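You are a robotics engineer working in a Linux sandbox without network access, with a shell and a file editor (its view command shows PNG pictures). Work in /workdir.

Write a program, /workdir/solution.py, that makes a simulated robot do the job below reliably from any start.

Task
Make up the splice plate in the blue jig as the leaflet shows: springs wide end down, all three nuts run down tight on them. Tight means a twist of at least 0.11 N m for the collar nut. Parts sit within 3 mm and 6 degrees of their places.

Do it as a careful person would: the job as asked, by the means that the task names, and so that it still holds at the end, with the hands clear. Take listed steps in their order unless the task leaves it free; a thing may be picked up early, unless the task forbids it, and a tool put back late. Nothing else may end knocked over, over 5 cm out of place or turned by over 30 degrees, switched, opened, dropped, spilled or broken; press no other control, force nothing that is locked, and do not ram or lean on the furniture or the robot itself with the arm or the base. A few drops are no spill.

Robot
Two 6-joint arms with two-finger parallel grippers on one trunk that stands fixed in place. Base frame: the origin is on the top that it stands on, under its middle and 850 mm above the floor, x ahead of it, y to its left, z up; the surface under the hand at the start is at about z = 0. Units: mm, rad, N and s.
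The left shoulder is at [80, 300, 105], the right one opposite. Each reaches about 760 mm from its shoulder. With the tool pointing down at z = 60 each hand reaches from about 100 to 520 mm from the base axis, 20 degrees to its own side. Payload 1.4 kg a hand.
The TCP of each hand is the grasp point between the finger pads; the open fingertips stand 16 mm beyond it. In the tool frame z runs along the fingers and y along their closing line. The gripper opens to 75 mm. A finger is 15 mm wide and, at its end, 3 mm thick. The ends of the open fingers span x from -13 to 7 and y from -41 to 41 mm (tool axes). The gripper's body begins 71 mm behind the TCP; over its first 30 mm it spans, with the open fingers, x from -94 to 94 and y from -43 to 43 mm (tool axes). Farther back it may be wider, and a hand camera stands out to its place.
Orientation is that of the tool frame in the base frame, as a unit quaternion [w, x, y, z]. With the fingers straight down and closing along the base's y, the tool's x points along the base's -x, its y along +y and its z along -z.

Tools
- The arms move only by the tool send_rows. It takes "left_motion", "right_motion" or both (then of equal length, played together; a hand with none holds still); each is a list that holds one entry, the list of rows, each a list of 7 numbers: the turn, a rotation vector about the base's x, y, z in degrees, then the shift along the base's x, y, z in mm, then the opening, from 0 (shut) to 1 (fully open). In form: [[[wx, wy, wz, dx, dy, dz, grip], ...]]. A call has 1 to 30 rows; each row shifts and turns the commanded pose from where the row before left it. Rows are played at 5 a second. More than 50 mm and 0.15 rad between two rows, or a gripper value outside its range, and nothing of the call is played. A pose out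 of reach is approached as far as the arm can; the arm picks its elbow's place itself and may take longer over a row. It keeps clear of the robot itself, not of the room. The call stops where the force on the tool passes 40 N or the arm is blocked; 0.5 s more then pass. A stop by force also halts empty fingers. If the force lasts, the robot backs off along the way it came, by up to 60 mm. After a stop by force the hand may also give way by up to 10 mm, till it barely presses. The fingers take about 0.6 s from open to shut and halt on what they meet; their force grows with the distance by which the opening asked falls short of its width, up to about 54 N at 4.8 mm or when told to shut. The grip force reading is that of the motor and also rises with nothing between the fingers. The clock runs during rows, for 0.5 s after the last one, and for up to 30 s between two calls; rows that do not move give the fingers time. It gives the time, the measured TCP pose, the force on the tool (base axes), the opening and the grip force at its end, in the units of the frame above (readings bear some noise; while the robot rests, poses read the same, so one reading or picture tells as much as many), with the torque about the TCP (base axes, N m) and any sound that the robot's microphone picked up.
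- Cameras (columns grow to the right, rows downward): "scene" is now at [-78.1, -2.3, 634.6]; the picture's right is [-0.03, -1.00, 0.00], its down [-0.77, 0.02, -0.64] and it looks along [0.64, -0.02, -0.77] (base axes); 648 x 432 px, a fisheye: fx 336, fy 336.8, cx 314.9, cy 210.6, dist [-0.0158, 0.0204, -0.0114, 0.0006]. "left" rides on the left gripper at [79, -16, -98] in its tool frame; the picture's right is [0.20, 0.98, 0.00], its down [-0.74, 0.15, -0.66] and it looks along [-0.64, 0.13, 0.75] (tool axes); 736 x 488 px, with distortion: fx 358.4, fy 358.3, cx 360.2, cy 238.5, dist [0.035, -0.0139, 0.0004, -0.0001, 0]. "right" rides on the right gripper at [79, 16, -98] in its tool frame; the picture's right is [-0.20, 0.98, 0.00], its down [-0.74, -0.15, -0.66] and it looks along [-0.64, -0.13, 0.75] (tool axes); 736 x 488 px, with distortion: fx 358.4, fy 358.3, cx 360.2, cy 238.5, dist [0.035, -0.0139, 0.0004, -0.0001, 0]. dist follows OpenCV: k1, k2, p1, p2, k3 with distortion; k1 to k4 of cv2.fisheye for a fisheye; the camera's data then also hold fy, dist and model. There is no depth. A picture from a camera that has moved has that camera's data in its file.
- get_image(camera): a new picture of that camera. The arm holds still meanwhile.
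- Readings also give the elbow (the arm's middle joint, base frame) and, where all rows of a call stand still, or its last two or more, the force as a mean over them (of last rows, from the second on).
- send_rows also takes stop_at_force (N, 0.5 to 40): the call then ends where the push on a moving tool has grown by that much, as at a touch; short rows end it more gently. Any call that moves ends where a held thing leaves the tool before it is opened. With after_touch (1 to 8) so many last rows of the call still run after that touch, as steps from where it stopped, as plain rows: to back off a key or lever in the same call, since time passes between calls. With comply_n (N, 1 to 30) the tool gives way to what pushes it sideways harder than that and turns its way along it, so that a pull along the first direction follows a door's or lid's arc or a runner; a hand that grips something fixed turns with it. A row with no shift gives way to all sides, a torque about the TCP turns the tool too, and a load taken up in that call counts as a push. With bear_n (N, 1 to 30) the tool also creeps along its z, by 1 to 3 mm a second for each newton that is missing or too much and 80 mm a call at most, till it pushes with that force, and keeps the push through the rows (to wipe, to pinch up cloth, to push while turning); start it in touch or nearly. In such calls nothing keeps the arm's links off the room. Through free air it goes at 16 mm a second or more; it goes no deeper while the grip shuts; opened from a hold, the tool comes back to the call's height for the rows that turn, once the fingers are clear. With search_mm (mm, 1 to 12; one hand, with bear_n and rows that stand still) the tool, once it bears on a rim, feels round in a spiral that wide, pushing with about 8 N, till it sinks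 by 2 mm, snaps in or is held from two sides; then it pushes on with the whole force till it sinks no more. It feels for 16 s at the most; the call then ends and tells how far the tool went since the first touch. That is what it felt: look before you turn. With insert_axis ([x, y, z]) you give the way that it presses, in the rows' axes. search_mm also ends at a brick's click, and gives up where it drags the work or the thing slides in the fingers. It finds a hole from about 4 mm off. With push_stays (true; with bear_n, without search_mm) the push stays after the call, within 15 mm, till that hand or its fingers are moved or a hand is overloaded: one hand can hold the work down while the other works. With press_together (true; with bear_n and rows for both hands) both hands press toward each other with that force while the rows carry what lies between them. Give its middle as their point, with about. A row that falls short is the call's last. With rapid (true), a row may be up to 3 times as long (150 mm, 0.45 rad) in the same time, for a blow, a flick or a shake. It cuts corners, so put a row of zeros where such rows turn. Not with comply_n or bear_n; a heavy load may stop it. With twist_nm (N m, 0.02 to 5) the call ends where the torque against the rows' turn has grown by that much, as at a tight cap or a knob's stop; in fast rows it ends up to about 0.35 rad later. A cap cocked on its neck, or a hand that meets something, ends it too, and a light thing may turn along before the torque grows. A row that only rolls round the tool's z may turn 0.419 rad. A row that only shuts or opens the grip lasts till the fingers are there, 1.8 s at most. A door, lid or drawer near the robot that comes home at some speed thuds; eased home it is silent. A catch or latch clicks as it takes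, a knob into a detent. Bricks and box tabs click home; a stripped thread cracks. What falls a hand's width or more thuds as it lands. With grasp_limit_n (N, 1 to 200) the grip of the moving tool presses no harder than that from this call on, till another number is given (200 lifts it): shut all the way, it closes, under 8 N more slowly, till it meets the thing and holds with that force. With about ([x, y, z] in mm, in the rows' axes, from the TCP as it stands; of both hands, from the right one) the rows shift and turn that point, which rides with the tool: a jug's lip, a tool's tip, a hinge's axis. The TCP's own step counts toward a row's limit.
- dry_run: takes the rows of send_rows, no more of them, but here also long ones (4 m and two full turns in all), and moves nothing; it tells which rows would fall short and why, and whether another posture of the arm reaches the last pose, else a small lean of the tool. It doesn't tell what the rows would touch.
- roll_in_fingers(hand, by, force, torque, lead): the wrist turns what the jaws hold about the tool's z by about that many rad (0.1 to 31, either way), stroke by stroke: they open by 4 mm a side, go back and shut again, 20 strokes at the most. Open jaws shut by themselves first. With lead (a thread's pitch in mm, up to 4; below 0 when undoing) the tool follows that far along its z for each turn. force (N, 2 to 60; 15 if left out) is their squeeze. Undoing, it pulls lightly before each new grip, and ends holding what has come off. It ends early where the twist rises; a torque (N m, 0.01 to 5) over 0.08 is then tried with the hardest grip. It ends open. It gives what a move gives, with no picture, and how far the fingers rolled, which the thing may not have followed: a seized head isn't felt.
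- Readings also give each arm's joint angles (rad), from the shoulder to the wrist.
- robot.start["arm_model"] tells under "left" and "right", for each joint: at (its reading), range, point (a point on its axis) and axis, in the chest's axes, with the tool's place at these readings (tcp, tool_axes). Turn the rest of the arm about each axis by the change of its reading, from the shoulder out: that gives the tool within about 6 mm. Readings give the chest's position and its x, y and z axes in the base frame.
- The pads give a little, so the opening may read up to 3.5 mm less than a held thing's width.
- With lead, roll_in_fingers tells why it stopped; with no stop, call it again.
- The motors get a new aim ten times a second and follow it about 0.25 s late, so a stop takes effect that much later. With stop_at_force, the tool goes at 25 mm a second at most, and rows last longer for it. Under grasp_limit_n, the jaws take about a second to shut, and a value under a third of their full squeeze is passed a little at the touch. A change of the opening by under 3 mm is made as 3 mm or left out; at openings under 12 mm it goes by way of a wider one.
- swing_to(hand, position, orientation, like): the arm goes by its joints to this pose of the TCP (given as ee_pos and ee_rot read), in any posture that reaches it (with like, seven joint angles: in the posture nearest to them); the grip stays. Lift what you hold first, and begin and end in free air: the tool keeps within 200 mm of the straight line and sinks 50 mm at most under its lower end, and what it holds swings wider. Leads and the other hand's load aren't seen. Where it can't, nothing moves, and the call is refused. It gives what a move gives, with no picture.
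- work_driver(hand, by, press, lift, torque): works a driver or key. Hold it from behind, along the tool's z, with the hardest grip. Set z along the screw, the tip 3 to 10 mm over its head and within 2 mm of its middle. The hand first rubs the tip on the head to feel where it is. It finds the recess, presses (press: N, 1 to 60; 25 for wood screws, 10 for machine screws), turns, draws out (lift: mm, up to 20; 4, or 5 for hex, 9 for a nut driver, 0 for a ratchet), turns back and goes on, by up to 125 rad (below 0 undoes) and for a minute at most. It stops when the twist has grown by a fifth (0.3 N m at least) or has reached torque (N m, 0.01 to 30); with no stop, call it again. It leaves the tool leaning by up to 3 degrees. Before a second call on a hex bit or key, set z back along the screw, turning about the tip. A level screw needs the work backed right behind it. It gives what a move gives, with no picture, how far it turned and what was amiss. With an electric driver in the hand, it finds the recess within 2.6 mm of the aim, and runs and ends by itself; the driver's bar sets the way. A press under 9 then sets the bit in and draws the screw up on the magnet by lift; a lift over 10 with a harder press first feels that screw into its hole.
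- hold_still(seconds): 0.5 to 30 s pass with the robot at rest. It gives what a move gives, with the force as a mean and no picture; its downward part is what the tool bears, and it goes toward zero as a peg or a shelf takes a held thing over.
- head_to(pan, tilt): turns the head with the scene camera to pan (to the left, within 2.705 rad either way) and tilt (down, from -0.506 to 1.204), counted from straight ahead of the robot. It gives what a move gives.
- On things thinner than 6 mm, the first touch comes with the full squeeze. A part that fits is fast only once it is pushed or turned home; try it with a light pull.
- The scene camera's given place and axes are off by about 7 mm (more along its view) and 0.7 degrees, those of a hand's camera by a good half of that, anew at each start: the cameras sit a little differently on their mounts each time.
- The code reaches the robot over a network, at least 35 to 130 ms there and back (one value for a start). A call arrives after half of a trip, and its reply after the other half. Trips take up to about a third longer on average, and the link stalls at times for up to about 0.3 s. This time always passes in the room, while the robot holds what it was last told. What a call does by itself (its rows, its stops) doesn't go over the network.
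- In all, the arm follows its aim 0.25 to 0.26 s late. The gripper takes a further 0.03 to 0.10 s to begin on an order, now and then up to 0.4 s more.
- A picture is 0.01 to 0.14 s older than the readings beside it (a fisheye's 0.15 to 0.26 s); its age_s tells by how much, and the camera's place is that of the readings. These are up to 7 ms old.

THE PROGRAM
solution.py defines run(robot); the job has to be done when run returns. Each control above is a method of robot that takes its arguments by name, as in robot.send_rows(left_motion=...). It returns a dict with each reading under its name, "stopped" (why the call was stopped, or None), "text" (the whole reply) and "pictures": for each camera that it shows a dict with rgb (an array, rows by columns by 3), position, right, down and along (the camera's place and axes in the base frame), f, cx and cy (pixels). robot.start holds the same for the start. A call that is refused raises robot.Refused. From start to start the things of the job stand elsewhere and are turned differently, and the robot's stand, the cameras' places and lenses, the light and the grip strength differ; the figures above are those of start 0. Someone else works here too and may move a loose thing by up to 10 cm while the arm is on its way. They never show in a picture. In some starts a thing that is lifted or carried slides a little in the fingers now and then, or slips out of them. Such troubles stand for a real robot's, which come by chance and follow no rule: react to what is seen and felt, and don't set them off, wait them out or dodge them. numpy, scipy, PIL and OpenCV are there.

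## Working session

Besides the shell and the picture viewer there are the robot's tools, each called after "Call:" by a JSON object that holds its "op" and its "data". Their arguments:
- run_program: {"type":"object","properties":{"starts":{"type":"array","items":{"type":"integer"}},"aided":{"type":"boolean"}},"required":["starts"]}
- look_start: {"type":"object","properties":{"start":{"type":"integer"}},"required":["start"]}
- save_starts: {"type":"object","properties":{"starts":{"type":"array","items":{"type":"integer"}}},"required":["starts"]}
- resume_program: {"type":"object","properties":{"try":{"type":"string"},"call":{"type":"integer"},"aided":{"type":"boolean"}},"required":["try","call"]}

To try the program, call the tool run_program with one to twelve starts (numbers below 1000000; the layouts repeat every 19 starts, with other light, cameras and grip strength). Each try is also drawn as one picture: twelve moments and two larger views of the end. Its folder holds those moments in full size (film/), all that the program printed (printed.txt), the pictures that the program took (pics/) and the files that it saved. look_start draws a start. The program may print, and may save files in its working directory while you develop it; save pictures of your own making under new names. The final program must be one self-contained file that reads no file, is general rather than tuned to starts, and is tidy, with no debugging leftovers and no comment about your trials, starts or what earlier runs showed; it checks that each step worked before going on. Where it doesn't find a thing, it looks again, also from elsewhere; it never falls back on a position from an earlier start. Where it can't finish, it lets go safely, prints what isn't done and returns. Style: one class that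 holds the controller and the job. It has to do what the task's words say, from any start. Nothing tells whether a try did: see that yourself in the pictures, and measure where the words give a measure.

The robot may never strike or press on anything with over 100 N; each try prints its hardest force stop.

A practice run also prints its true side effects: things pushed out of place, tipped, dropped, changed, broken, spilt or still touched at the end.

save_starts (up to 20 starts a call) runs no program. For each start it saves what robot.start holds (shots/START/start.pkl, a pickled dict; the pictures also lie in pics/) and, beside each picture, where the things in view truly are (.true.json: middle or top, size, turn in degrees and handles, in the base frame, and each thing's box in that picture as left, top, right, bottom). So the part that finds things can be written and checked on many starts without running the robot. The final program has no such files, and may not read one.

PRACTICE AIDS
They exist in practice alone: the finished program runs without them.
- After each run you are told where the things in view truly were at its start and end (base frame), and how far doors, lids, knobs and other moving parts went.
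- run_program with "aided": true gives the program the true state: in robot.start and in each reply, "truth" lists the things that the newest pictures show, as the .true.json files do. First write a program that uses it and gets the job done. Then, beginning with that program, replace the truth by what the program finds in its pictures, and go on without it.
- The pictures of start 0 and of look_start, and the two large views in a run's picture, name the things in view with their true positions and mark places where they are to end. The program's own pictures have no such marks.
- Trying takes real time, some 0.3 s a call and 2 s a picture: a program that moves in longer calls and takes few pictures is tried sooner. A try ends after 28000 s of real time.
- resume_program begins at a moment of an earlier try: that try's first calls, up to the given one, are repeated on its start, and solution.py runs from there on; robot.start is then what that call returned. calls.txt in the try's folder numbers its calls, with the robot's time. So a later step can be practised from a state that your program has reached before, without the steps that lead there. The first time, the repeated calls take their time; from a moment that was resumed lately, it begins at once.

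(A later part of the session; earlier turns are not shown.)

```bash
cd /workdir; cat src/70_measure.py src/75_handle.py
```

```text
    # --------------------------------------------------------------------------------- measuring

    @staticmethod
    def refit(view, thing, screen=None):
        """A loose thing fitted anew, near to where and how it was last seen."""
        kind, level = thing.kind, abs(thing.pose[2, 2]) > 0.99
        poses = [pose_of(thing.pose[:3, 3], rotation) for family in kind.attitudes for rotation in family
                 if level and rotation[2, 2] * thing.pose[2, 2] > 0.98]
        poses = poses or [nudged(thing.pose, np.r_[0, 0, 0, 0, 0, yaw]) for yaw in (-4, 0, 4)]
        tilt = 0.7 if level else 4
        return best_fit(view, kind, poses, shift_grid(13, 1), (3, 3, 2, tilt, tilt, 15), screen)

    def locate(self, view, thing, doubt=False):
        """Measures a loose thing in a close picture that does not hide it; in doubt, also how it may lie otherwise."""
        kind, screen = thing.kind, self.screen(view.arm, view.tool)
        if shown_share(view, thing, screen) < 0.5 and not any(has_entered(thing, place) for place in POCKETS):
            return
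        rest = view if kind is PLATE or on_jig(thing) else self.quiet(view, thing)
        best = self.refit(rest, thing, screen)
        enough = FAIR if on_jig(thing) else SURE if not doubt else 0.75 if lean_of(thing.pose) < 8 else np.inf
        if best.match < enough:
            other = (find_plate(view) if kind is PLATE else
                     recognise(self.quiet(view, thing), middle(kind, thing.pose), [kind], self.ground, 16))
            best = other if other.match > max(FAINT, best.match - 0.04 * doubt) else best
        if best.match < FAINT and (best.match < TRACE or thing.match < FAIR or is_bare_board(view, best)):
            self.forget(thing)
            self.scan(view)
            raise RuntimeError(f'the {kind.name} is no longer where it was seen')
        same = np.linalg.norm(middle(kind, best.pose) - middle(kind, thing.pose)) < 8
        thing.pose, thing.match = best.pose, max(best.match, same * thing.match)
        # A thing that was misjudged from afar may be known twice.
        for other in without(self.loose, thing):
            if other.kind is kind and gap(other.pose, thing.pose) < 70 and shown_share(view, other, screen) > 0.8:
                if self.refit(hushed(view, fixture_edges(), [thing]), other, screen).match < TRACE:
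                    self.loose = without(self.loose, other)

    def forget(self, thing):
        """Drops a thing from those that are known; if it was surely there, it is sought round that place."""
        self.loose = without(self.loose, thing)
        self.vacated.append(middle(thing.kind, thing.pose))
        if thing.match > FAIR:
            self.lost_at[thing.kind.name] = self.vacated[-1]

    def check_load(self, view):
        """Measures how the held part lies in the fingers, in which it may have slid or swung; returns the match."""
        arm, tool = view.arm, view.tool
        kind, pose = arm.held.kind, tool @ arm.held.pose
        bare = SimpleNamespace(**{**vars(view), 'clear': np.ones_like(view.clear)})
        others = self.screen(arm, tool, arm.held)

        def screen(points):
            return np.minimum(finger_solid(apply(inverse(tool), points), view.opening) - 0.8, others(points))

        across, pad = tool[:3, 1], backed(tool, 3 - FINGER_TIP)
        down = unit(-EZ + across[2] * across)
        axes = np.array([np.cross(across, down), across, down]).T
        sigmas = (2, 0.5, 1.5, 0.7, 2.5, 4 if kind in (BOLT, SPRING) else 0.7)
        depths, yaws = (range(-6, 31, 3), (-20, 0, 20)) if kind is BOLT else (range(-6, 10, 3), [0])
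        best = refined(bare, kind, pose, sigmas, screen, axes)
        for slides, pitches, margin in ((depths if kind is BOLT else [0], [0], 0.04), (depths, [0], 0.1),
                                        (depths, [-4, 4] if kind is PLATE else [-30, -14, 14, 30], 0.14)):
            if margin < 0.1 or best.match < 0.38:
                starts = [nudged(pad, np.r_[slide * down, pitch * across]) @ inverse(pad) @ pose
                          @ pose_of(rotation=turn(EZ, yaw)) for slide, pitch, yaw in product(slides, pitches, yaws)]
                other = best_fit(bare, kind, starts, shift_grid(5, 0.7, [axes[:, 0]]), sigmas, screen, axes)
                best = other if other.match > max(best.match + margin, FAINT) else best
        if best.match > TRACE:
            arm.held.pose = inverse(tool) @ best.pose
        return best.match

    def check_bolt(self, view, place):
        """Measures where the tip of the bolt at a place is, by what shows of it above the other parts."""
        bolt, *above = [thing for thing in self.fitted if thing.place == place or thing.kind is PLATE]
        top = max(thing.kind.seat + thing.kind.height for thing in above)
        others = self.screen(view.arm, view.tool, bolt)
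        upright = pose_of((*bolt.pose[:2, 3], BOLT.seat), turn(EZ, 90))
        fit = refined(view, BOLT, upright, (1.2, 1.2, 0.3, 0.3, 0.3, 2),
                      lambda points: np.minimum(others(points), points[..., 2] - top - 1))
        if fit.match > 0.3:
            bolt.pose = fit.pose
        return apply(bolt.pose, EZ * BOLT.height)[:2]

    def check_seat(self, view, kind, place):
        """The part of this kind as a picture shows it at a place: on its seat, or stuck on its way there."""
        screen = self.screen(view.arm, view.tool, self.fitted_at(kind, place))
        rotations = kind.attitudes[0] if kind in (SPRING, NUT) else [turn(EZ, 90)]
        heights = np.arange(kind.seat, NUT_DOWN - 1, -2.5) if kind is NUT else [kind.seat]
        poses = [pose_of((0, place, height), rotation) for height, rotation in product(heights, rotations)]
        sigmas = (2, 2, 1.5 if kind is NUT else 0.3, 0.7, 0.7, 15 if len(rotations) > 1 else 2)
        seated = best_fit(view, kind, poses, shift_grid(2 if kind in (BOLT, NUT) else 5, 0.7), sigmas, screen)
        if kind is not BOLT:
            return seated
        poses = [nudged(pose_of((0, place, height), turn(EZ, 90)), np.r_[0, 0, 0, turn_step])
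                 for height, turn_step in product((FRAME_TOP - 4, FRAME_TOP), shift_grid(20, 10))]
        stuck = best_fit(view, kind, poses, shift_grid(4, 1), (2, 2, 1, 4, 4, 6), screen)
        return stuck if stuck.match > seated.match + 0.06 else seated

    def inspect_place(self, kind, place, *views):
        """The part of this kind at a place, by these pictures and by as many more from other sides as it takes."""
        sights = [self.check_seat(view, kind, place) for view in views]
        for swing, end in zip(SWINGS[::-1], (105, -105, 0)):
            if sum(sight.match > FAIR for sight in sights) < kind.sights:
                view = self.inspect_point(np.array([0, place + end * (kind is PLATE), kind.seat + 10]), 190, swing)
                if view:
                    sights.append(self.check_seat(view, kind, place))
        return merged(sights)

    # ---------------------------------------------------------------------------------- handling

    def approach(self, thing, place):
        """Brings a hand over a loose thing and measures it; returns the move that is planned for it."""
        glances = 0
        for visit in range(5):
            before = thing.pose
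            move = (visit or thing.failures < 2 or has_entered(thing, place)) and self.plan(thing, place)
            if move:
                arm = move.grip.arm
                arm.grip = min(1.0, move.grip.opening / FULL_OPENING)
                self.travel(arm, backed(before @ move.grip.pose, APPROACH))
                view = self.look(arm)
            elif glances < 2:
                glances += 1
                view = self.inspect_point(middle(thing.kind, before), 210, SWINGS[(thing.failures + glances + 1) % 3])
            else:
                break
            if view:
                self.locate(view, thing, doubt=True)
            if move and self.follow(thing, before, move.grip):
                return move
        raise RuntimeError(f'the {thing.kind.name} cannot be gripped where it lies')

    def follow(self, thing, before, grip):
        """Carries a grip over to a thing's new measure; tells whether that is near enough for the grip to do."""
        repeat = thing.kind.repeat if thing.kind.repeat > 15 and lean_of(before) < 60 else 2
        goal = max((thing.pose @ pose_of(rotation=turn(EZ, own)) for own in range(0, 360, repeat)),
                   key=lambda pose: np.sum(pose[:3, :3] * before[:3, :3])) @ grip.pose
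        step, grip.pose = step_between(before @ grip.pose, goal), inverse(thing.pose) @ goal
        return (np.linalg.norm(step[:3]) < 14 and np.linalg.norm(step[3:]) < 12
                and self.awkwardness(grip.arm, goal, grip.opening, thing, grip.give + 2) < np.inf)

    def hover(self, kind, grip, goal):
        """Brings the open fingers just over a part that they are to grip at a pose, and takes a picture there."""
        self.glide(grip.arm, backed(goal, kind.height - grip.hold.level + grip.hold.bite + 6), 8, rest=1)
        return self.look(grip.arm)

    def close_on(self, kind, grip, goal, within):
        """Feels the open fingers down to within that many mm of a pose, and shuts them on a part."""
        # A part that lies flat is gripped with the fingertips just off what it lies on, which they feel for.
        arm, beyond = grip.arm, 3.5 if grip.hold.bite < 3 else 0.0
        short = self.advance(arm, backed(goal, -beyond), goal[:3, 2], beyond + 2.5 if beyond else None, 4 + beyond)
        if short > 8:
            raise RuntimeError(f'the fingers met something on their way to the {kind.name}')
        if beyond:
            self.ease_off(arm)
        elif short < 1:
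            self.settle(arm, goal, within, 3)
        self.set_opening(arm, 0, grasp_limit_n=kind.squeeze)
        if abs(self.opening(arm) - grip.hold.width) > 3.5:
            raise RuntimeError(f'the fingers closed badly on the {kind.name}')

    def take(self, thing, grip):
        """Takes hold of a loose thing that the hand is over."""
        arm, kind, before = grip.arm, thing.kind, thing.pose
        self.locate(self.hover(kind, grip, before @ grip.pose), thing)
        self.tried.append(pose_of(middle(kind, thing.pose) - middle(kind, before)) @ before @ grip.pose)
        self.close_on(kind, grip, self.tried[-1], 1.5)
        held, yaw = inverse(self.tool(arm)) @ thing.pose, bearing(thing.pose[:3, 0])
        held[1, 3] -= apply(held, EZ * grip.hold.level)[1]
        arm.held = SimpleNamespace(kind=kind, pose=held, width=self.opening(arm), home=thing.pose, free_push=np.inf,
                                   facing=turn(EZ, yaw - wrapped(yaw - 90, kind.repeat)), failures=thing.failures)
        self.loose, self.tried = without(self.loose, thing), self.tried[:-1]

    def ease_off(self, arm):
        """Raises the tool until it has just left what it pressed on."""
        start = self.tool(arm)[2, 3]
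        for _ in range(6):
            if self.tool(arm)[2, 3] < start + 0.4:
                self.play(arm, [np.r_[0, 0, 0.6, 0, 0, 0]])

    def lift(self, arm, height=30.0):
        self.glide(arm, self.eased(arm, shifted(self.tool(arm), EZ * height)), 6)

    def withdraw(self, arm, wider=14.0):
        """Opens the fingers and draws the hand back along them."""
        self.set_opening(arm, self.opening(arm) + wider)
        self.glide(arm, backed(self.tool(arm), 25), 6)
        self.glide(arm, self.eased(arm, backed(self.tool(arm), APPROACH - 25)), 10, rest=1)

    def let_go(self, arm):
        """Leaves the held thing where it is, among the loose ones, and returns it."""
        thing, arm.held = arm.held, None
        thing.pose, thing.match = self.tool(arm) @ thing.pose, 1.0
        self.loose.append(thing)
        self.withdraw(arm)
        return thing

    def lay_down(self, arm, goals_for):
        """Sets the held part down at the best of the poses that suit its grip, else where it came from."""
        self.check_load(self.look(arm))
        goals = goals_for(SimpleNamespace(arm=arm, pose=inverse(arm.held.pose)))
        _, goal = self.best_goal(arm, arm.held, arm.held.pose, goals, self.opening(arm) + 12, give=4.0)
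        goal = arm.held.home if goal is None else goal
        self.travel(arm, shifted(goal, EZ * 40) @ inverse(arm.held.pose))
        self.check_load(self.look(arm))
        for _ in range(3):
            if self.advance(arm, shifted(goal, EZ * -12) @ inverse(arm.held.pose), free=26) < 18:
                break
        thing = self.let_go(arm)
        self.locate(self.look(arm), thing, doubt=True)

    @staticmethod
    def over(arm, spot, height):
        """The tool's pose that holds its part upright over a spot, with its underside at a height."""
        return pose_of((*spot, height), arm.held.facing) @ inverse(arm.held.pose)

    def underside(self, arm):
        return (self.tool(arm) @ arm.held.pose)[2, 3]

    def wriggle(self, arm):
        """Presses the held part lightly, and circles and twists it, so that it slips off a rim that it sticks on."""
        start, share = self.underside(arm), np.linspace(0, 1, 25)
        swell, angle, zero = np.sin(np.pi * share), 4 * np.pi * share, np.zeros(25)
        path = np.c_[2.8 * swell * np.cos(angle), 2.8 * swell * np.sin(angle), -PRESS * np.minimum(1, 5 * share),
                     zero, zero, arm.held.kind.twist * swell * np.sin(1.5 * angle)]
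        self.play(arm, [*np.diff(path, axis=0), STILL])
        self.play(arm, [np.r_[0, 0, 0.8 * max(0.0, PRESS + self.underside(arm) - start), 0, 0, 0]])

    def enter(self, arm, place):
        """Brings the held part over its place and feels it into the pocket or onto the bolt."""
        kind, spot = arm.held.kind, (0, place)
        _, seat = self.best_goal(arm, arm.held, arm.held.pose, self.seats(kind, place), self.opening(arm) + 12)
        if seat is None:
            raise RuntimeError(f'the {kind.name} lies awkwardly in the fingers')
        arm.held.facing = seat[:3, :3]
        self.travel(arm, self.over(arm, spot, kind.mouth + 32))
        view = self.look(arm)
        self.check_load(view)
        if kind not in (BOLT, PLATE):
            spot = self.check_bolt(view, place)
        for aim in np.add(spot, ((0, 0), (0, 0), (1.5, 0), (-1.5, 0), (0, 1.5), (0, -1.5))):
            self.advance(arm, self.over(arm, aim, kind.mouth + 7), free=3)
            self.check_load(self.look(arm))
            arm.held.free_push = self.push(arm, -EZ)
            inside = self.over(arm, aim, kind.mouth - 6)
            if self.advance(arm, inside, gate=7.5, press=kind is NUT) > 2 and kind is not NUT:
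                self.wriggle(arm)
                self.advance(arm, inside, gate=np.inf)
            if self.underside(arm) < entry_height(kind):
                return
            self.glide(arm, self.over(arm, aim, kind.mouth + 16), 6)
        raise RuntimeError(f'the {kind.name} does not enter its place')

    def lower(self, arm, place):
        """Brings a bolt or the plate that has entered its place down on the middle of its seat."""
        kind, spot = arm.held.kind, (0, place)
        if kind is PLATE:
            self.advance(arm, self.over(arm, spot, kind.seat + 7), gate=np.inf, free=3)
            self.check_load(self.look(arm))
            self.settle(arm, self.over(arm, spot, max(self.underside(arm), kind.seat + 4)), 0.6, 4)
        for allowance in (3, 4.5, 4.5):
            self.advance(arm, self.over(arm, spot, kind.seat - 10), gate=np.inf)
            if self.underside(arm) < kind.seat + allowance:
                if kind is BOLT:
                    self.settle(arm, self.over(arm, spot, self.underside(arm) + 0.5), 0.6, 4)
                return
            self.wriggle(arm)
        raise RuntimeError(f'the {kind.name} does not go down to its seat')

    def lower_ring(self, arm, place):
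        """Brings a ring down its bolt. It and the fingertips stay off the parts below, lest they drag them."""
        def above_seat(clearance):
            tips = apply(self.tool(arm), hand_points(round(self.opening(arm))))[:, 2].min()
            return self.over(arm, (0, place), kind.seat + clearance + max(0.0, self.underside(arm) - tips + 2))

        kind = arm.held.kind
        self.advance(arm, above_seat(5), free=3, least=arm.held.free_push)
        if self.check_load(self.look(arm)) < TRACE or lean_of(self.tool(arm) @ arm.held.pose) > 12:
            raise RuntimeError(f'the {kind.name} has swung in the fingers')
        goal = above_seat(2)
        if self.advance(arm, goal, free=3) > 5:
            raise RuntimeError(f'the {kind.name} does not go down to its seat')
        self.settle(arm, goal, 0.5, 4)

    def check_set(self, arm, thing, place):
        """Measures how a part that the hand has just let go of lies at its place."""
        seen = self.inspect_place(thing.kind, place, self.look(arm))
        if seen.match < FAINT:
            self.forget(thing)
            raise RuntimeError(f'the {thing.kind.name} has not stayed at its place')
        thing.pose = seen.pose
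        return thing

    def centre(self, ring, place):
        """Pinches a ring that lies beside the middle of its seat, so that the fingers push it there."""
        kind, line = ring.kind, EY[:2] if ring.kind is WASHER else unit(ring.pose[:2, 3] - (0, place))
        home = SimpleNamespace(kind=kind, pose=pose_of((0, place, kind.seat)))
        self.loose, self.lost_at[kind.name] = without(self.loose, ring), ring.pose[:3, 3]
        grips = [grip for grip in self.grips(home, kind.most_lean)
                 if grip.hold is kind.holds[-1] and abs(grip.pose[:2, 1] @ line) > 0.95]
        move = self.best_move(home, grips, lambda _: self.seats(kind, place))
        if not move:
            raise RuntimeError(f'the {kind.name} cannot be gripped at its place')
        arm, goal = move.grip.arm, home.pose @ move.grip.pose
        arm.grip = move.grip.opening / FULL_OPENING
        self.travel(arm, backed(goal, APPROACH))
        self.look(arm)
        self.hover(kind, move.grip, goal)
        self.close_on(kind, move.grip, goal, 0.5)
        self.withdraw(arm)
        self.loose.append(ring)
        del self.lost_at[kind.name]
        return self.check_set(arm, ring, place)
```

```bash
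cd /workdir; cat src/80_nuts.py src/85_job.py; cat dev/devjob.py dev/e7.py dev/e9.py
```

```text
    # ------------------------------------------------------------------------- running nuts down

    def stroke_limits(self, arm, place):
        """The highest and the lowest yaw of the tool between which the arm can turn a nut at a place."""
        spot = np.array([0, place, BOLT_TOP + 15])
        yaws = bearing(spot - self.base_of(arm)) + np.arange(-140, 141, 2)
        runs = groupby(yaws, lambda yaw: self.strain(arm, pose_of(spot, pointing(yaw))) < np.inf)
        longest = max((list(run) for free, run in runs if free), key=len)
        return longest[-1] - 2, longest[0] + 2

    def check_nut(self, view, nut, place):
        """Measures a nut on its bolt."""
        poses = [pose_of((0, place, nut.pose[2, 3] + rise), rotation)
                 for rotation, rise in product(NUT.attitudes[0], (-1.5, 1.5))]
        fit = best_fit(view, NUT, poses, shift_grid(2.5, 0.7), (1, 1, 2, 0.7, 0.7, 15))
        if fit.match < FAINT:
            raise RuntimeError('the nut is no longer on its bolt')
        nut.pose = shifted(fit.pose, EZ * (nut.pose[2, 3] - fit.pose[2, 3]) / 3)

    def regrip(self, arm, nut, place, yaw, highest, squeeze):
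        """Opens the fingers, goes back from a yaw as far as the arm can, and grips the nut's flats at a new yaw."""
        def over(heading):
            flats = NUT.holds[0]
            return pose_of(apply(nut.pose, EZ * flats.level) + EZ * (FINGER_TIP - flats.bite + 1), pointing(heading))

        def on_flats(heading):
            return min(highest, heading - wrapped(heading - bearing(nut.pose[:3, 0]), NUT.repeat))

        self.set_opening(arm, 36)
        self.settle(arm, over(yaw), 2.5, 2)
        start = on_flats(highest - 18)
        self.roll(arm, over(yaw), start - yaw, 16)
        self.check_nut(self.look(arm), nut, place)
        start = on_flats(start)
        for _ in range(2):
            self.settle(arm, over(start), 1.0, 3)
            self.set_opening(arm, 0, grasp_limit_n=squeeze)
            excess = self.opening(arm) - NUT.holds[0].width
            if abs(excess) < 3.5:
                return start
            # The fingers have met the flange below the flats, or the bolt above them.
            nut.pose = shifted(nut.pose, EZ * 2.5 * np.sign(excess))
            self.set_opening(arm, 36)
        raise RuntimeError('the fingers closed badly on the nut')

    def run_down(self, arm, place):
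        """Screws the held nut down, stroke by stroke, until it is down and resists a slow turn as well."""
        def yaw_near(expected):
            return expected + wrapped(bearing(-self.tool(arm)[:3, 0]) - expected)

        highest, lowest_yaw = self.stroke_limits(arm, place)
        held, arm.held, self.turning = arm.held, None, place
        nut = SimpleNamespace(kind=NUT, pose=self.tool(arm) @ held.pose)
        self.lost_at[NUT.name] = nut.pose[:3, 3]
        yaw, run, stalls = yaw_near((highest + lowest_yaw) / 2), 0.0, 0
        for stroke in range(24):
            degrees = max(lowest_yaw - yaw, -60 if stalls else -360)
            sink = -degrees / 360 * THREAD_LEAD + (1.5 if 0 < run < 700 else 0)
            ran = self.roll(arm, self.tool(arm), degrees, 4 if stalls else 16, sink, twist_nm=TIGHT)
            if stroke == 0 and nut.pose[2, 3] > BOLT_TOP - 4:
                # A nut may wander on the bolt's tip before it catches the thread; it is steered back.
                self.look(arm)
                aside = (self.fitted_at(BOLT, place).pose - self.tool(arm) @ held.pose)[:3, 3] * [1, 1, 0]
                self.settle(arm, shifted(self.tool(arm), aside), 1.2, 3)
            turned, stalls = yaw_near(yaw + degrees / 2) - yaw, 0 if ran else stalls + 1
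            nut.pose, run = nudged(nut.pose, np.r_[0, 0, turned / 360 * THREAD_LEAD, 0, 0, turned]), run - turned
            low = run > 1500 or nut.pose[2, 3] < NUT_DOWN + 3
            if stalls >= 2 and low:
                self.withdraw(arm)
                del self.lost_at[NUT.name]
                return nut
            yaw = self.regrip(arm, nut, place, yaw + turned, highest, 40 if stalls or low else 15)
        raise RuntimeError('the nut does not run down')

    # ----------------------------------------------------------------------------------- the job

    def fitted_at(self, kind, place):
        return next((thing for thing in self.fitted if thing.kind is kind and thing.place == place), None)

    def undone(self):
        """The leaflet's steps that remain, in their order."""
        return [step for step in STEPS if not self.fitted_at(*step)]

    def leeway(self, kind, place):
        """How much more than its slack a part may lie aside: a little more each time it has been set right."""
        return 0.3 * self.touch_ups[kind.name, place]

    def next_part(self, kind, place):
        """The loose part to go on with: one that is at the place already, else the most promising."""
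        def candidates():
            return [thing for thing in self.loose if thing.kind is kind]

        def away(thing):
            return np.linalg.norm(thing.pose[:2, 3] - (0, place)) > 25

        lost_at = self.lost_at.pop(kind.name, None)
        if lost_at is not None:
            if np.linalg.norm(lost_at[:2] - (0, place)) < 60:
                seen = self.inspect_place(kind, place)
                if seen.match > FAIR:
                    self.loose.append(seen)
            self.unseen = dict.fromkeys(SWINGS, LOOKOUTS[np.linalg.norm(LOOKOUTS - lost_at, axis=1).argsort()])
            self.search([kind], FAIR, near=lost_at)
        if not any(promising(thing) for thing in candidates()):
            self.search([kind], FAINT)
        if not candidates():
            raise RuntimeError(f'no {kind.name} was found')
        return min(candidates(), key=lambda thing: (away(thing), thing.failures, thing.match < FAIR, -thing.pose[1, 3]))

    def bring(self, thing, place):
        """Sets a loose thing in at its place and returns it; or only lays it down better, and returns None."""
        thing.failures += 1
        kind, move = thing.kind, self.approach(thing, place)
        arm, entered = move.grip.arm, has_entered(thing, place)
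        self.take(thing, move.grip)
        if not move.direct:
            arm.held.failures = min(0, arm.held.failures - 2)
            self.lift(arm)
            self.lay_down(arm, move.goals_for)
            return None
        if not entered:
            self.lift(arm)
            self.enter(arm, place)
        if kind is NUT:
            return self.run_down(arm, place)
        (self.lower_ring if kind in RINGS else self.lower)(arm, place)
        return self.check_set(arm, self.let_go(arm), place)

    def attempt(self, kind, place):
        """Moves one part of a kind toward its place; tells whether it now sits there."""
        thing = self.next_part(kind, place)
        if not sits(thing, place, self.leeway(kind, place)):
            self.touch_ups[kind.name, place] += has_entered(thing, place)
            thing = (self.centre if kind in RINGS and is_down(thing, place) else self.bring)(thing, place)
            if not thing or (kind is not NUT and not sits(thing, place, self.leeway(kind, place))):
                return False
        thing.place = place
        self.loose = [other for other in self.loose if not clash(thing, other)]
        self.fitted.append(thing)
        return True

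    def still_sits(self, kind, place):
        """Looks whether a fitted part has been pushed aside since; if so, it counts as loose again."""
        if (kind.name, place) not in self.reviewed:
            seen = self.inspect_place(kind, place)
            if seen.match > FAIR and not sits(seen, place, self.leeway(kind, place) + 0.4):
                self.fitted, self.reviewed = without(self.fitted, self.fitted_at(kind, place)), set()
                self.loose.append(seen)
                return False
            self.reviewed.add((kind.name, place))
        return True

    def recover(self, place):
        """After trouble, sets down what a hand still holds and draws the hands up."""
        self.reviewed, self.turning = set(), None
        for arm in self.arms:
            if arm.held:
                kind = arm.held.kind
                self.glide(arm, self.lifted(arm, self.tool(arm)), 8)
                spots = [] if kind is PLATE else self.relay_spots(SimpleNamespace(kind=kind, pose=arm.held.home), place)
                self.lay_down(arm, partial(self.lay_goals, kind, tilts=kind.rights_from, spots=spots))
            elif not arm.parked and self.tool(arm)[2, 3] < TRAVEL_HEIGHT + 10:
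                self.withdraw(arm, 12 if arm.grip == 0 else 0)

    def fit(self, kind, place):
        """Gets one part to its place in spite of troubles, unless a part below it has to be set right first."""
        below = [(PLATE, 0.0), (WASHER, place)] if kind is SPRING else [(SPRING, place)] if kind is NUT else []
        trouble, self.tried, self.unseen = None, [], dict.fromkeys(SWINGS, LOOKOUTS)
        for _ in range(20):
            try:
                if trouble:
                    self.recover(place)
                trouble = None
                if not all(self.still_sits(*step) for step in below) or self.attempt(kind, place):
                    return
            except self.troubles as error:
                trouble = error
        raise RuntimeError(trouble or f'the {kind.name} does not come to sit at its place')

    def stand_clear(self):
        """Leaves both hands empty and away from the work."""
        with suppress(*self.troubles):
            self.recover(0.0)
        for arm in self.arms:
            with suppress(*self.troubles):
                if arm.held:
                    self.advance(arm, shifted(self.tool(arm), -EZ * self.tool(arm)[2, 3]))
                    self.let_go(arm)
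                self.park(arm)

    def work(self):
        """Does the whole job, and says how it ended."""
        try:
            self.find_jig()
            for arm in self.arms:
                self.calibrate(arm)
            if not self.working():
                raise RuntimeError('neither hand camera finds the jig')
            self.search(PARTS, FAIR, swings=[0])
            for _ in range(3 * len(STEPS)):
                if self.undone():
                    self.fit(*self.undone()[0])
        except self.troubles as error:
            print(f'Stopped, as {error}.')
        self.stand_clear()
        undone = Counter(kind.name for kind, _ in self.undone())
        if undone:
            print('Not fitted:', ', '.join(f'{count} x {name}' for name, count in undone.items()))
        else:
            print('The splice plate is made up and its three nuts are tight.')


def run(robot):
    SpliceJob(robot).work()


# ======================================================================= development harness only
import pickle, time, traceback, os, sys
np.set_printoptions(linewidth=200, suppress=True, precision=2)
KINDS = {'bare bolt': BOLT, 'splice plate': PLATE, 'dished washer': WASHER, 'cone spring': SPRING, 'collar nut': NUT}
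TNAME = {k.name: n for n, k in KINDS.items()}
JIGS={0:(280,100),1:(280,100),2:(280,0),3:(280,100),4:(230,50),5:(280,500),6:(230,150),7:(280,50),8:(230,100),9:(280,150),10:(280,100),11:(280,150),12:(230,100),13:(230,0),14:(230,200),15:(230,50),16:(280,150),17:(280,100),18:(280,200)}
START = int(os.getcwd().split('start')[-1].split('_')[0]); J = np.array([*JIGS[START % 19], 0.])
class Cap(Exception): pass
CAP = 2600
class Logged:
    def __init__(s, robot):
        s._r = robot; s.start = robot.start; s.Refused = robot.Refused; s.log = []; s.views = []
        s.tr = robot.start.get('truth'); s.n = 0
    def __getattr__(s, name):
        f = getattr(s._r, name)
        def call(**k):
            try: o = f(**k)
            except s.Refused as e:
                say('   REFUSED', s.n, name, str(e)[:300])
                if name != 'send_rows': raise
                o = f(**k, rapid=True)
            s.n += 1
            if o.get('time_s', 0) > CAP: raise Cap()
            e = {a: b for a, b in o.items() if a != 'pictures'}
            if o.get('truth'): s.tr = o['truth']
            s.log.append((name, s.n, k, e, 0))
            if 'reach' in o['text'] or 'at its end' in o['text']: say('   SHORT', s.n, [l for l in o['text'].split('\n') if 'reach' in l or 'its end' in l][0][:150])
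            if 'ound' in o['text'].replace('round', '').replace('found', ''): say('   SOUND', s.n, [l for l in o['text'].split('\n') if 'ound' in l][0][:150])
            if o.get('stopped'): say('   STOP', s.n, name, o['stopped'])
            return o
        return call
    def save(s): pickle.dump(s.log, open('log.pkl', 'wb')); pickle.dump(s.views, open('views.pkl', 'wb'))
LOGF = open('dev.txt', 'w')
def say(*a): print(*a, file=LOGF, flush=True)
def brief(job, arm, tag=''):
    r = job.reading; t = job.tool(arm)
    say(f"{job.robot.n:4d} t={r['time_s']:.0f} {tag:14s}", arm.side[0], t[:3, 3].round(1), (-t[:2, 2] * 57.3).round(1), 'yaw %.0f' % bearing(-t[:3, 0]), 'F', r[arm.side + '_wrist_force'], 'w', r[arm.side + '_width'], r[arm.side + '_gripper_force'])
class Pk(pickle.Pickler):
    def persistent_id(s, o): return o.name if any(o is k for k in KINDS.values()) else None
class Un(pickle.Unpickler):
    def persistent_load(s, n): return KINDS[TNAME[n]]
def checkpoint(job, tag):
    job.reading = job.robot.hold_still(seconds=0.5)
    Pk(open(f'ck_{tag}.pkl', 'wb')).dump({k: v for k, v in job.__dict__.items() if k not in ('robot', 'troubles')}); say('CHECKPOINT', tag, job.robot.n); job.robot.save()
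def restore(R, path):
    job = Dev.__new__(Dev); job.__dict__.update(Un(open(path, 'rb')).load()); job.robot = R; job.troubles = (RuntimeError, ValueError, cv2.error, R.Refused); job.reading = R.start; return job
def note(job): say('    ', [l for l in job.reading['text'].split('\n') if not l.startswith(('left_', 'right_', 'time_s', 'chest', 'head', 'truth'))])
def vs(job, kind, pose):
    c = middle(kind, pose); T = [t for t in job.robot.tr or [] if t['name'] == TNAME[kind.name]]
    o = f"{kind.name} {c.round(1)} lean {lean_of(pose):.1f} yaw {bearing(pose[:3, 0]):.0f}"
    if T:
        t = min(T, key=lambda t: np.linalg.norm(t['centre'] - J - c)); o += f" | true {t['centre'] - J} tilt {t['tilt']} yaw {t['yaw']}"
    return o
def truths(job, near=None):
    return [(t['name'].split()[1], (t['centre'] - J).astype(int).tolist(), t['tilt'], int(t['yaw'])) for t in job.robot.tr or [] if t['name'] in KINDS and (near is None or np.abs(t['centre'] - J - [0, near, 0])[:2].max() < 30)]
class Dev(SpliceJob):
    def stamp(self): return f"{self.robot.n:4d} t{self.reading['time_s']:.0f}"
    def look(self, arm):
        t1 = self.tool(arm); v = super().look(arm); R = self.robot
        R.views.append(dict(n=R.n, side=arm.side, pose=v.pose, tool=v.tool, opening=v.opening, anchored=v.anchored, truth=R.tr, mount=arm.mount,
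                            held=arm.held and (arm.held.kind.name, arm.held.pose), fitted=[(t.kind.name, t.pose) for t in self.fitted],
                            loose=[(t.kind.name, t.pose) for t in self.loose], tag=sys._getframe(1).f_code.co_name, jump=step_between(t1, v.tool)))
        v.n = R.n; v.jump = step_between(t1, v.tool)
        return v
    def calibrate(self, arm): super().calibrate(arm); say(self.stamp(), 'calibrated', arm.side, arm.calibrated)
    def note(self, thing):
        super().note(thing)
        if any(t is thing for t in self.loose): say(self.stamp(), ' note %.2f' % thing.match, vs(self, thing.kind, thing.pose))
    def search(self, *a, **k):
        say(self.stamp(), 'search', self.lost_at, [k.name for k in self.missing(a[1])]); super().search(*a, **k); say(self.stamp(), 'searched; missing', [k.name for k in self.missing(a[1])])
    def locate(self, view, thing, *a, **k):
        super().locate(view, thing, *a, **k); say(self.stamp(), ' locate %.2f' % thing.match, vs(self, thing.kind, thing.pose))
    def forget(self, thing): say(self.stamp(), ' FORGET %.2f' % thing.match, vs(self, thing.kind, thing.pose)); super().forget(thing)
    def check_load(self, view, *a, **k):
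        h = view.arm.held; b = h.pose; h.match = super().check_load(view, *a, **k)
        say(self.stamp(), ' load %.2f' % h.match, 'd', step_between(b, h.pose).round(0), vs(self, h.kind, view.tool @ h.pose), 'jump', view.jump[:3].round(1)); return h.match
    def check_bolt(self, view, place):
        b = [t for t in self.fitted if t.place == place][0]; p = b.pose; o = super().check_bolt(view, place); say(self.stamp(), ' bolt', p is not b.pose, vs(self, BOLT, b.pose)); return o
    def wriggle(self, arm, **k):
        z = self.underside(arm); super().wriggle(arm, **k); say(self.stamp(), ' WRIGGLE %.1f -> %.1f' % (z, self.underside(arm)))
    def check_seat(self, view, kind, place):
        o = super().check_seat(view, kind, place); say(self.stamp(), ' seat %.2f' % o.match, o.kind and vs(self, kind, o.pose)); return o
    def check_nut(self, view, nut, place):
        b = nut.pose; super().check_nut(view, nut, place); say(self.stamp(), ' nut dz %.1f dyaw %.0f' % (nut.pose[2, 3] - b[2, 3], wrapped(bearing(nut.pose[:3, 0]) - bearing(b[:3, 0]), 60)), vs(self, NUT, nut.pose))
    def roll(self, arm, start, degrees, *a, **k):
        o = super().roll(arm, start, degrees, *a, **k); r = self.reading
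        if degrees < 0: say(self.stamp(), ' roll %.0f' % degrees, o, 'tool', self.tool(arm)[:3, 3].round(1), 'w', r[arm.side + '_width'], 'F', r[arm.side + '_wrist_force'], 'Tz', r[arm.side + '_wrist_torque'][2])
        return o
    def advance(self, arm, goal, *a, **k):
        n = self.robot.n; o = super().advance(arm, goal, *a, **k); say(self.stamp(), f' adv {self.robot.n - n} short {o:.1f} miss', step_between(goal, self.tool(arm))[:3].round(1), 'F', self.reading[arm.side + '_wrist_force']); return o
    def plan(self, thing, place):
        m = super().plan(thing, place); g = m and m.grip
        say(self.stamp(), ' plan', thing.kind.name, place, g and (g.arm.side, 'lean', g.lean, 'lvl', g.hold.level, 'bite', g.hold.bite, 'open', g.opening, 'give', g.give, 'direct' if m.direct else 'relay')); return m
    def take(self, thing, grip):
        try: super().take(thing, grip)
        finally: say(self.stamp(), ' width', self.opening(grip.arm))
    def let_go(self, arm):
        o = super().let_go(arm); say(self.stamp(), ' let go', vs(self, o.kind, o.pose)); return o
    def attempt(self, kind, place):
        say(self.stamp(), 'ATTEMPT', kind.name, place, 'cpu %.0f' % time.process_time())
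        try: return super().attempt(kind, place)
        except Exception as e: say(self.stamp(), 'TROUBLE', repr(e), [f.name for f in traceback.extract_tb(e.__traceback__)][1:]); raise
    def centre(self, ring, place):
        say(self.stamp(), ' PINCH', vs(self, ring.kind, ring.pose)); return super().centre(ring, place)
    def inspect_place(self, kind, place, *views):
        o = super().inspect_place(kind, place, *views); say(self.stamp(), ' merged %.2f' % o.match, o.kind and vs(self, kind, o.pose)); return o
    def still_sits(self, kind, place):
        try: o = super().still_sits(kind, place)
        except Exception as e: say(self.stamp(), 'TROUBLE in review', repr(e)); raise
        if not o: say(self.stamp(), 'UNFIT', kind.name, place)
        return o
    def recover(self, place):
        try: return super().recover(place)
        except Exception as e: say(self.stamp(), 'TROUBLE in recover', repr(e)); raise
    def fit(self, kind, place):
        checkpoint(self, f'{kind.name}{place:.0f}'); super().fit(kind, place); say(self.stamp(), 'FITTED', kind.name, place, truths(self, place))
def run(robot):
    R = Logged(robot); job = restore(R, RESUME) if RESUME else Dev(R)
    try: main(R, job)
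    except Exception as e: say(traceback.format_exc()); print('EXC', repr(e))
    say('END', job.stamp(), 'cpu %.0f' % time.process_time(), truths(job)); R.save()
RESUME = None
def main(R, job):
    job.work(); R.get_image(camera='scene')
_cb = Dev.check_bolt
def check_bolt(self, view, place):
    o = _cb(self, view, place)
    if START in (97, 109, 114, 120) and view.arm.held.kind is NUT and not self.touch_ups['forced', place]:
        self.touch_ups['forced', place] = 1
        a = np.radians(START * 50 + place * 1.2); o = o + 2.6 * np.array([np.cos(a), np.sin(a)]); say(self.stamp(), ' FORCED', o.round(1))
    return o
Dev.check_bolt = check_bolt
def main(R, job):
    job.work(); R.get_image(camera='scene')
```

```bash
cd /workdir; dev/build.sh dev/e7.py; cd dev; export OMP_NUM_THREADS=1 OPENBLAS_NUM_THREADS=1; python names.py; cat fake.py | head -60; cat tr.py cmd.py; sed -n 1,200p ../src/20_shapes.py
```

```text
2252 solution.py
undefined set()
unused {'_view', '_', '__init__', '_eye'}
self.? set()
attrs never read {None}
detour {'self'}
check_nut {'self'}
long []
# a kinematic stand-in for the robot, to catch plain coding errors offline
from ck import *
class Fake:
    Refused=KeyError
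    def __init__(s,job,pic): s.r=dict(job.reading); s.pic=pic; s.width=30; s.n=0; s.floor=-99
    def send_rows(s,**k):
        s.n+=1
        for side in('left','right'):
            for row in k.get(side+'_motion',[[]])[0]:
                assert np.linalg.norm(row[3:6])<=50 and 0<=row[6]<=1
                q=s.r[side+'_ee_rot']; R=turn(row[:3],1)@qm(q); x,y,z,w=Rotation.from_matrix(R).as_quat(); s.r[side+'_ee_rot']=[w,x,y,z]
                s.r[side+'_ee_pos']=np.add(s.r[side+'_ee_pos'],row[3:6]); s.r[side+'_width']=row[6]*75 if row[6] else s.width
        s.r['stopped']=None; return dict(s.r)
    def get_image(s,camera): return {'pictures':{camera:s.pic}}
if __name__=='__main__':
    run='015_start57'; pic=loadpic(recs('/workdir/runs/'+run)[-1]['file']); pic['rgb']=np.zeros_like(pic['rgb'])+100
    for kind,tag,w in ((SPRING,'nut100',30),(WASHER,'spring100',36)):
      for place in POCKETS:
        for off in ((3,0),(2,2),(0,-3),(-2,2)):
            job=load(run,tag); job.robot=Fake(job,pic); job.robot.width=w; job.troubles=(RuntimeError,); job.lost_at={}; job.turning=None; job.touch_ups=Counter(); job.reviewed=set()
            ring=job.fitted_at(kind,place); job.fitted=without(job.fitted,ring); ring.pose=pose_of((off[0],place+off[1],kind.seat)); job.loose.append(ring)
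            co=job.close_on
            def spy(kind,grip,goal,within): print(kind.name,place,off,grip.arm.side,'lean',grip.lean,'line',goal[:2,1],goal[:3,3],grip.opening,end=' '); co(kind,grip,goal,within)
            job.close_on=spy
            try: job.attempt(kind,place)
            except RuntimeError as e: print('->',e,job.robot.n)
# tr.py run side name n0 n1 : truth of nearest thing of that name to the tool, per call, in read tool frame too
import pickle,sys,numpy as np
from scipy.spatial.transform import Rotation as Ro
np.set_printoptions(linewidth=200,suppress=True,precision=1)
run,side,nm,a,b=sys.argv[1],{'l':'left','r':'right'}[sys.argv[2]],sys.argv[3],int(sys.argv[4]),int(sys.argv[5])
for name,n,k,e,_ in pickle.load(open(f'/workdir/runs/{run}/log.pkl','rb')):
    if a<=n<=b and side+'_ee_pos' in e:
        p=np.array(e[side+'_ee_pos']); q=e[side+'_ee_rot']; R=Ro.from_quat([*q[1:],q[0]]).as_matrix()
        T=[t for t in e.get('truth',[]) if nm in t['name'] and 'tilt' in t]; t=min(T,key=lambda t:np.linalg.norm(t['centre']-p)) if T else None
        yaw=np.degrees(np.arctan2(-R[1,0],-R[0,0]))
        print(n,'%.0f'%e['time_s'],p,'yaw %.0f'%yaw,'F',np.array(e[side+'_wrist_force']),'w',e[side+'_width'],t and ('| %s tilt %s yaw %.0f rel %s %.0f'%(np.array(t['centre']).astype(int),t['tilt'],t['yaw'],(t['centre']-p)@R,(t['yaw']-yaw+180)%360-180)),e['stopped'] or '')
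# cmd.py run side a b : rows sent and the read motion
import pickle,sys,numpy as np
np.set_printoptions(linewidth=200,suppress=True,precision=1)
run,side,a,b=sys.argv[1],{'l':'left','r':'right'}[sys.argv[2]],int(sys.argv[3]),int(sys.argv[4]); last=None; lag=np.zeros(3)
for name,n,k,e,_ in pickle.load(open(f'/workdir/runs/{run}/log.pkl','rb')):
    if side+'_ee_pos' in e:
        p=np.array(e[side+'_ee_pos']); R=np.array(k.get(side+'_motion',[[[0]*7]])[0])
        if last is not None: lag+=R[:,3:6].sum(0)-(p-last)
        if e['stopped']: lag[:]=0
        if a<=n<=b: print(n,'%.1f'%e['time_s'],len(R),'sent',R[:,3:6].sum(0),'moved',p-last,'cmd-read',lag,'F',np.array(e[side+'_wrist_force']),'w',e[side+'_width'],np.degrees(e[side+'_joint angles']).round(1))
        last=p
# --------------------------------------------------------------------------------------- shapes
# An edge list has a row for each point on an edge: its place and the edge's direction there.
# A solid is a function that tells how far points lie outside a body (below zero inside it).

def polyline(corners, spacing, closed=False):
    corners = np.array(corners, float)
    rows = []
    for start, end in zip(corners, np.roll(corners, -1, 0) if closed else corners[1:]):
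        count = max(1, round(np.linalg.norm(end - start) / spacing))
        along = (np.arange(count)[:, None] + 0.5) / count
        rows.append(np.c_[start + along * (end - start), np.tile(unit(end - start), (count, 1))])
    return np.vstack(rows)


def rectangle(x, y, half_x, half_y, z, spacing):
    """A level rectangle, anticlockwise seen from above."""
    return polyline([(x + i * half_x, y + j * half_y, z) for i, j in ((-1, -1), (1, -1), (1, 1), (-1, 1))],
                    spacing, closed=True)


def circle(radius, z, count):
    angle = np.arange(count) * 2 * np.pi / count
    cos, sin, zero = np.cos(angle), np.sin(angle), np.zeros(count)
    return np.c_[radius * cos, radius * sin, zero + z, -sin, cos, zero]


def flanks(radius, bottom, top, eye, spacing=2.0):
    """The two lines that bound an upright cylinder as seen from the eye."""
    angles = np.arctan2(eye[1], eye[0]) + np.array([-1, 1]) * np.arccos(min(1, radius / (np.hypot(*eye[:2]) + 1e-6)))
    return np.vstack([polyline([(radius * np.cos(angle), radius * np.sin(angle), z) for z in (bottom, top)], spacing)
                      for angle in angles])


def placed(pose, edges):
    return np.c_[apply(pose, edges[:, :3]), edges[:, 3:] @ pose[:3, :3].T]


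def box(points, half_x, half_y, bottom, top, x=0.0, y=0.0):
    return np.maximum(np.maximum(np.abs(points[..., 0] - x) - half_x, np.abs(points[..., 1] - y) - half_y),
                      np.maximum(bottom - points[..., 2], points[..., 2] - top))


def tube(points, outer, inner, bottom, top):
    radius = np.hypot(points[..., 0], points[..., 1])
    return np.maximum(np.maximum(radius - outer, inner - radius),
                      np.maximum(bottom - points[..., 2], points[..., 2] - top))


def unhidden(edges, eye, solid, depth):
    """The edges whose line of sight to the eye does not pass through a solid within depth."""
    path = edges[:, None, :3] + np.geomspace(0.8, depth, 22)[:, None] * unit(eye - edges[:, :3])[:, None]
    return edges[solid(path).min(1) > -0.25]


# The fixtures.

BOARD_TOP, JIG_TOP, FRAME_TOP, POCKET_FLOOR, PITCH = 12.0, 27.8, 36.0, 26.0, 100.0
BOLT_TOP, PLATE_SEAT = POCKET_FLOOR + 52, 37.0
BOARD_X, BOARD_Y = (-100.0, 290.0), 425.0
POCKETS = (PITCH, 0.0, -PITCH)
STRIP_TOP, BLOCK_TOP, BATTEN_TOP = 18.0, 21.0, 24.0
GROUND_HEIGHTS = (0.0, BOARD_TOP, STRIP_TOP, BLOCK_TOP, POCKET_FLOOR + 1, BATTEN_TOP + 6, FRAME_TOP, PLATE_SEAT + 6)
# The wooden blocks, battens and strips that are fixed to the board: x, y, half sizes and top.
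RESTS = ([(0, y, 24, 10, BLOCK_TOP) for y in (-255, -320, -385)] + [(0, y, 34, 6, BATTEN_TOP) for y in (233, 353)]
         + [(x, 320, 3, 90, STRIP_TOP) for x in (90.5, 109.5)])
# The rounded edges of the steel frames and of the jig's base show this far from their tops and bottoms.
BEVEL, ROUNDING = 1.1, 2.7
LEAFLET_FOOT, LEAFLET_BACK, LEAFLET_SIDE, LEAFLET_TOP, LEAFLET_SLOPE = 96.0, 290.0, 210.0, 277.0, 0.506


def leaflet_solid(points):
    """The leaflet: a tent that is open at its sides, a little way into which things may reach."""
    x, y, z = np.moveaxis(points, -1, 0)
    front = (LEAFLET_FOOT + LEAFLET_SLOPE * (z - BOARD_TOP) - x) / np.hypot(1, LEAFLET_SLOPE)
    hollow = np.min([np.abs(y) - LEAFLET_SIDE + 30, -front - 6, LEAFLET_BACK - 65 - x], 0)
    return np.max([np.abs(y) - LEAFLET_SIDE, z - LEAFLET_TOP, x - LEAFLET_BACK, front, hollow], 0)


def jig_solid(points):
    frames = [np.maximum(box(points, 20, 30, 0, FRAME_TOP, y=y), -box(points, 7, 18, POCKET_FLOOR, 99, y=y))
              for y in POCKETS]
    return np.min([box(points, 35.4, 135, 0, POCKET_FLOOR + 1), *frames], 0)


def board_solid(points):
    return np.minimum(points[..., 2], box(points, np.ptp(BOARD_X) / 2, BOARD_Y, -99, BOARD_TOP, np.mean(BOARD_X)))


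def about_board(points):
    """The space over and round the board in which loose parts are looked for."""
    return box(points, np.ptp(BOARD_X) / 2 + 50, BOARD_Y + 90, -999, 999, np.mean(BOARD_X) - 28)


def clutter_solid(points):
    """The rest of the bench, where tools and spare parts lie; beside the leaflet it begins farther out."""
    free = np.minimum(about_board(points), box(points, 108, 615, -999, 999, 203))
    return np.maximum(-free, points[..., 2] - 105)


def rests_solid(points):
    return np.min([box(points, half_x, half_y, 0, top, x, y) for x, y, half_x, half_y, top in RESTS], 0)


def fixtures_solid(points):
    return np.min([board_solid(points), rests_solid(points), jig_solid(points)], 0)


def board_edges():
    edges = rectangle(np.mean(BOARD_X), 0, np.ptp(BOARD_X) / 2 - 0.4, BOARD_Y - 0.4, BOARD_TOP - 0.3, 7)
    return edges[(edges[:, 0] < BOARD_X[1] - 1) | (np.abs(edges[:, 1]) > LEAFLET_SIDE + 40)]


def facing(edges, eye):
    """Which edges of an anticlockwise outline have the eye on their outer side."""
    return (np.cross(edges[:, 3:], EZ) * (eye - edges[:, :3])).sum(1) > 0


def blue_edges(eye):
    """The borders of the jig's blue as seen from the eye, with the blue to their left."""
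    rim = rectangle(0, 0, 36, 135, JIG_TOP - ROUNDING, 5)
    rim[facing(rim, eye), 2] = BOARD_TOP + ROUNDING
    frames = np.vstack([rectangle(0, y, 20.1, 30, FRAME_TOP - BEVEL, 3) for y in POCKETS])
    frames[:, 3:] *= -1
    return np.vstack([rim, frames])


def jig_edges(eye):
    shoulder = rectangle(0, 0, 35.4, 135, JIG_TOP - BEVEL, 5)
    inner = [rectangle(0, y, *size) for y in POCKETS
             for size in ((7.95, 18.9, FRAME_TOP - BEVEL, 3), (20.1, 30, JIG_TOP - BEVEL, 6))]
    return np.vstack([blue_edges(eye), shoulder[facing(shoulder, eye)], *inner])


def fixture_edges():
    """All that the board, the jig and the leaflet's open sides show by themselves."""
    edges = [board_edges(), jig_edges(EZ)] + [rectangle(0, 0, 36, 135, BOARD_TOP + z, 6) for z in (0, ROUNDING)]
    edges += [rectangle(*rest[:4], z, 4) for rest in RESTS for z in (BOARD_TOP, rest[4])]
    edges += [rectangle(0, y, 6.4, 17.4, z, 3) for y in POCKETS for z in (POCKET_FLOOR, FRAME_TOP - 4)]
    edges += [placed(pose_of((x, y + aside, 0)), circle(3, FRAME_TOP, 8))
              for x, y, aside in product((-14.5, 14.5), POCKETS, (-24, 24))]
    edges += [polyline([(LEAFLET_FOOT + 60 * LEAFLET_SLOPE, y, BOARD_TOP + 60), (LEAFLET_FOOT, y, BOARD_TOP),
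                        (LEAFLET_BACK, y, BOARD_TOP)], 4) for y in (-LEAFLET_SIDE, LEAFLET_SIDE)]
    return np.vstack(edges)


# The hand, in the tool frame.

FINGER_Z = np.array([-60.0, -48.0, -30.0, -11.0, 0.0, 15.0, 16.0])
FINGER_OUTER = np.array([24.0, 23.5, 16.1, 8.1, 5.95, 3.3, 3.1])
FINGER_INNER = 3.9 * (16 - FINGER_Z) / 68 - 0.4
FINGER_FAR = np.array([-70.0, -62.0, -46.5, -29.9, -20.3, -4.1, -3.0])
FINGER_NEAR, FINGER_TIP, FULL_OPENING = 7.0, 17.5, 75.0


def finger_edges(opening):
    """The edges of both fingers that their own camera sees."""
    edges, tip = [], FINGER_Z[-1]
    for side in (-1, 1):
        inner, outer = side * (opening / 2 + FINGER_INNER), side * (opening / 2 + FINGER_OUTER)
        near = np.full(len(FINGER_Z), FINGER_NEAR)
        edges += [polyline(np.c_[near, outer, FINGER_Z][1:6], 2.5),
                  polyline(np.c_[near, inner, FINGER_Z][[1, 5]], 3),
                  polyline(np.c_[FINGER_FAR, inner, FINGER_Z][[3, 4, 6]], 2.5),
                  polyline([(FINGER_FAR[-1], inner[-1], tip), (FINGER_NEAR - 2, inner[-1], tip)], 1.5),
                  polyline([(FINGER_NEAR, inner[-1], tip), (FINGER_NEAR, outer[-1], tip)], 1.5)]
    return np.vstack(edges)


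def finger_corners(opening, side):
    """One finger's four long edges, each as a row of points."""
    return np.array([np.c_[x, side * (opening / 2 + y), FINGER_Z]
                     for x in (np.full(len(FINGER_Z), FINGER_NEAR), FINGER_FAR) for y in (FINGER_INNER, FINGER_OUTER)])


def finger_solid(points, opening):
    x, y, z = np.moveaxis(points, -1, 0)
    far, inner, outer = (np.interp(z, FINGER_Z, line) for line in (FINGER_FAR, FINGER_INNER, FINGER_OUTER))
    side = np.abs(y) - opening / 2
    return np.max([z - FINGER_Z[-1], x - FINGER_NEAR, far - x, inner - side, side - outer], 0)


def hand_solid(points, opening):
    return np.min([finger_solid(points, opening), box(points, 52, 43, -200, -64, -42),
                   box(points, 26, 38, -125, -73, 70), box(points, 52, opening / 2 + 26, -80, -58, -42)], 0)


@lru_cache(None)
def hand_points(opening):
    """Points on the fingers, the gripper's body and its camera, to keep them off things."""
    def block(*ranges):
        return np.stack(np.meshgrid(*[np.linspace(*limits) for limits in ranges]), -1).reshape(-1, 3)

    fingers = []
    for z in (FINGER_TIP, 9, 0, -11, -22, -34, -46, -60):
        far, inner, outer = (np.interp(z, FINGER_Z, line) for line in (FINGER_FAR, FINGER_INNER, FINGER_OUTER))
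        across = block((far, FINGER_NEAR, 2 + int((FINGER_NEAR - far) / 13)), (inner, outer, 2), (z, z, 1))
        fingers += [(across + [0, opening / 2, 0]) * [1, side, 1] for side in (-1, 1)]
    return np.vstack(fingers + [block((-94, 10, 7), (-43, 43, 6), (-100, -62, 2)),
                                block((45, 96, 4), (-38, 38, 5), (-125, -73, 2)),
                                block((-78, -8, 2), (-35, 35, 2), (-200, -135, 3))])
```

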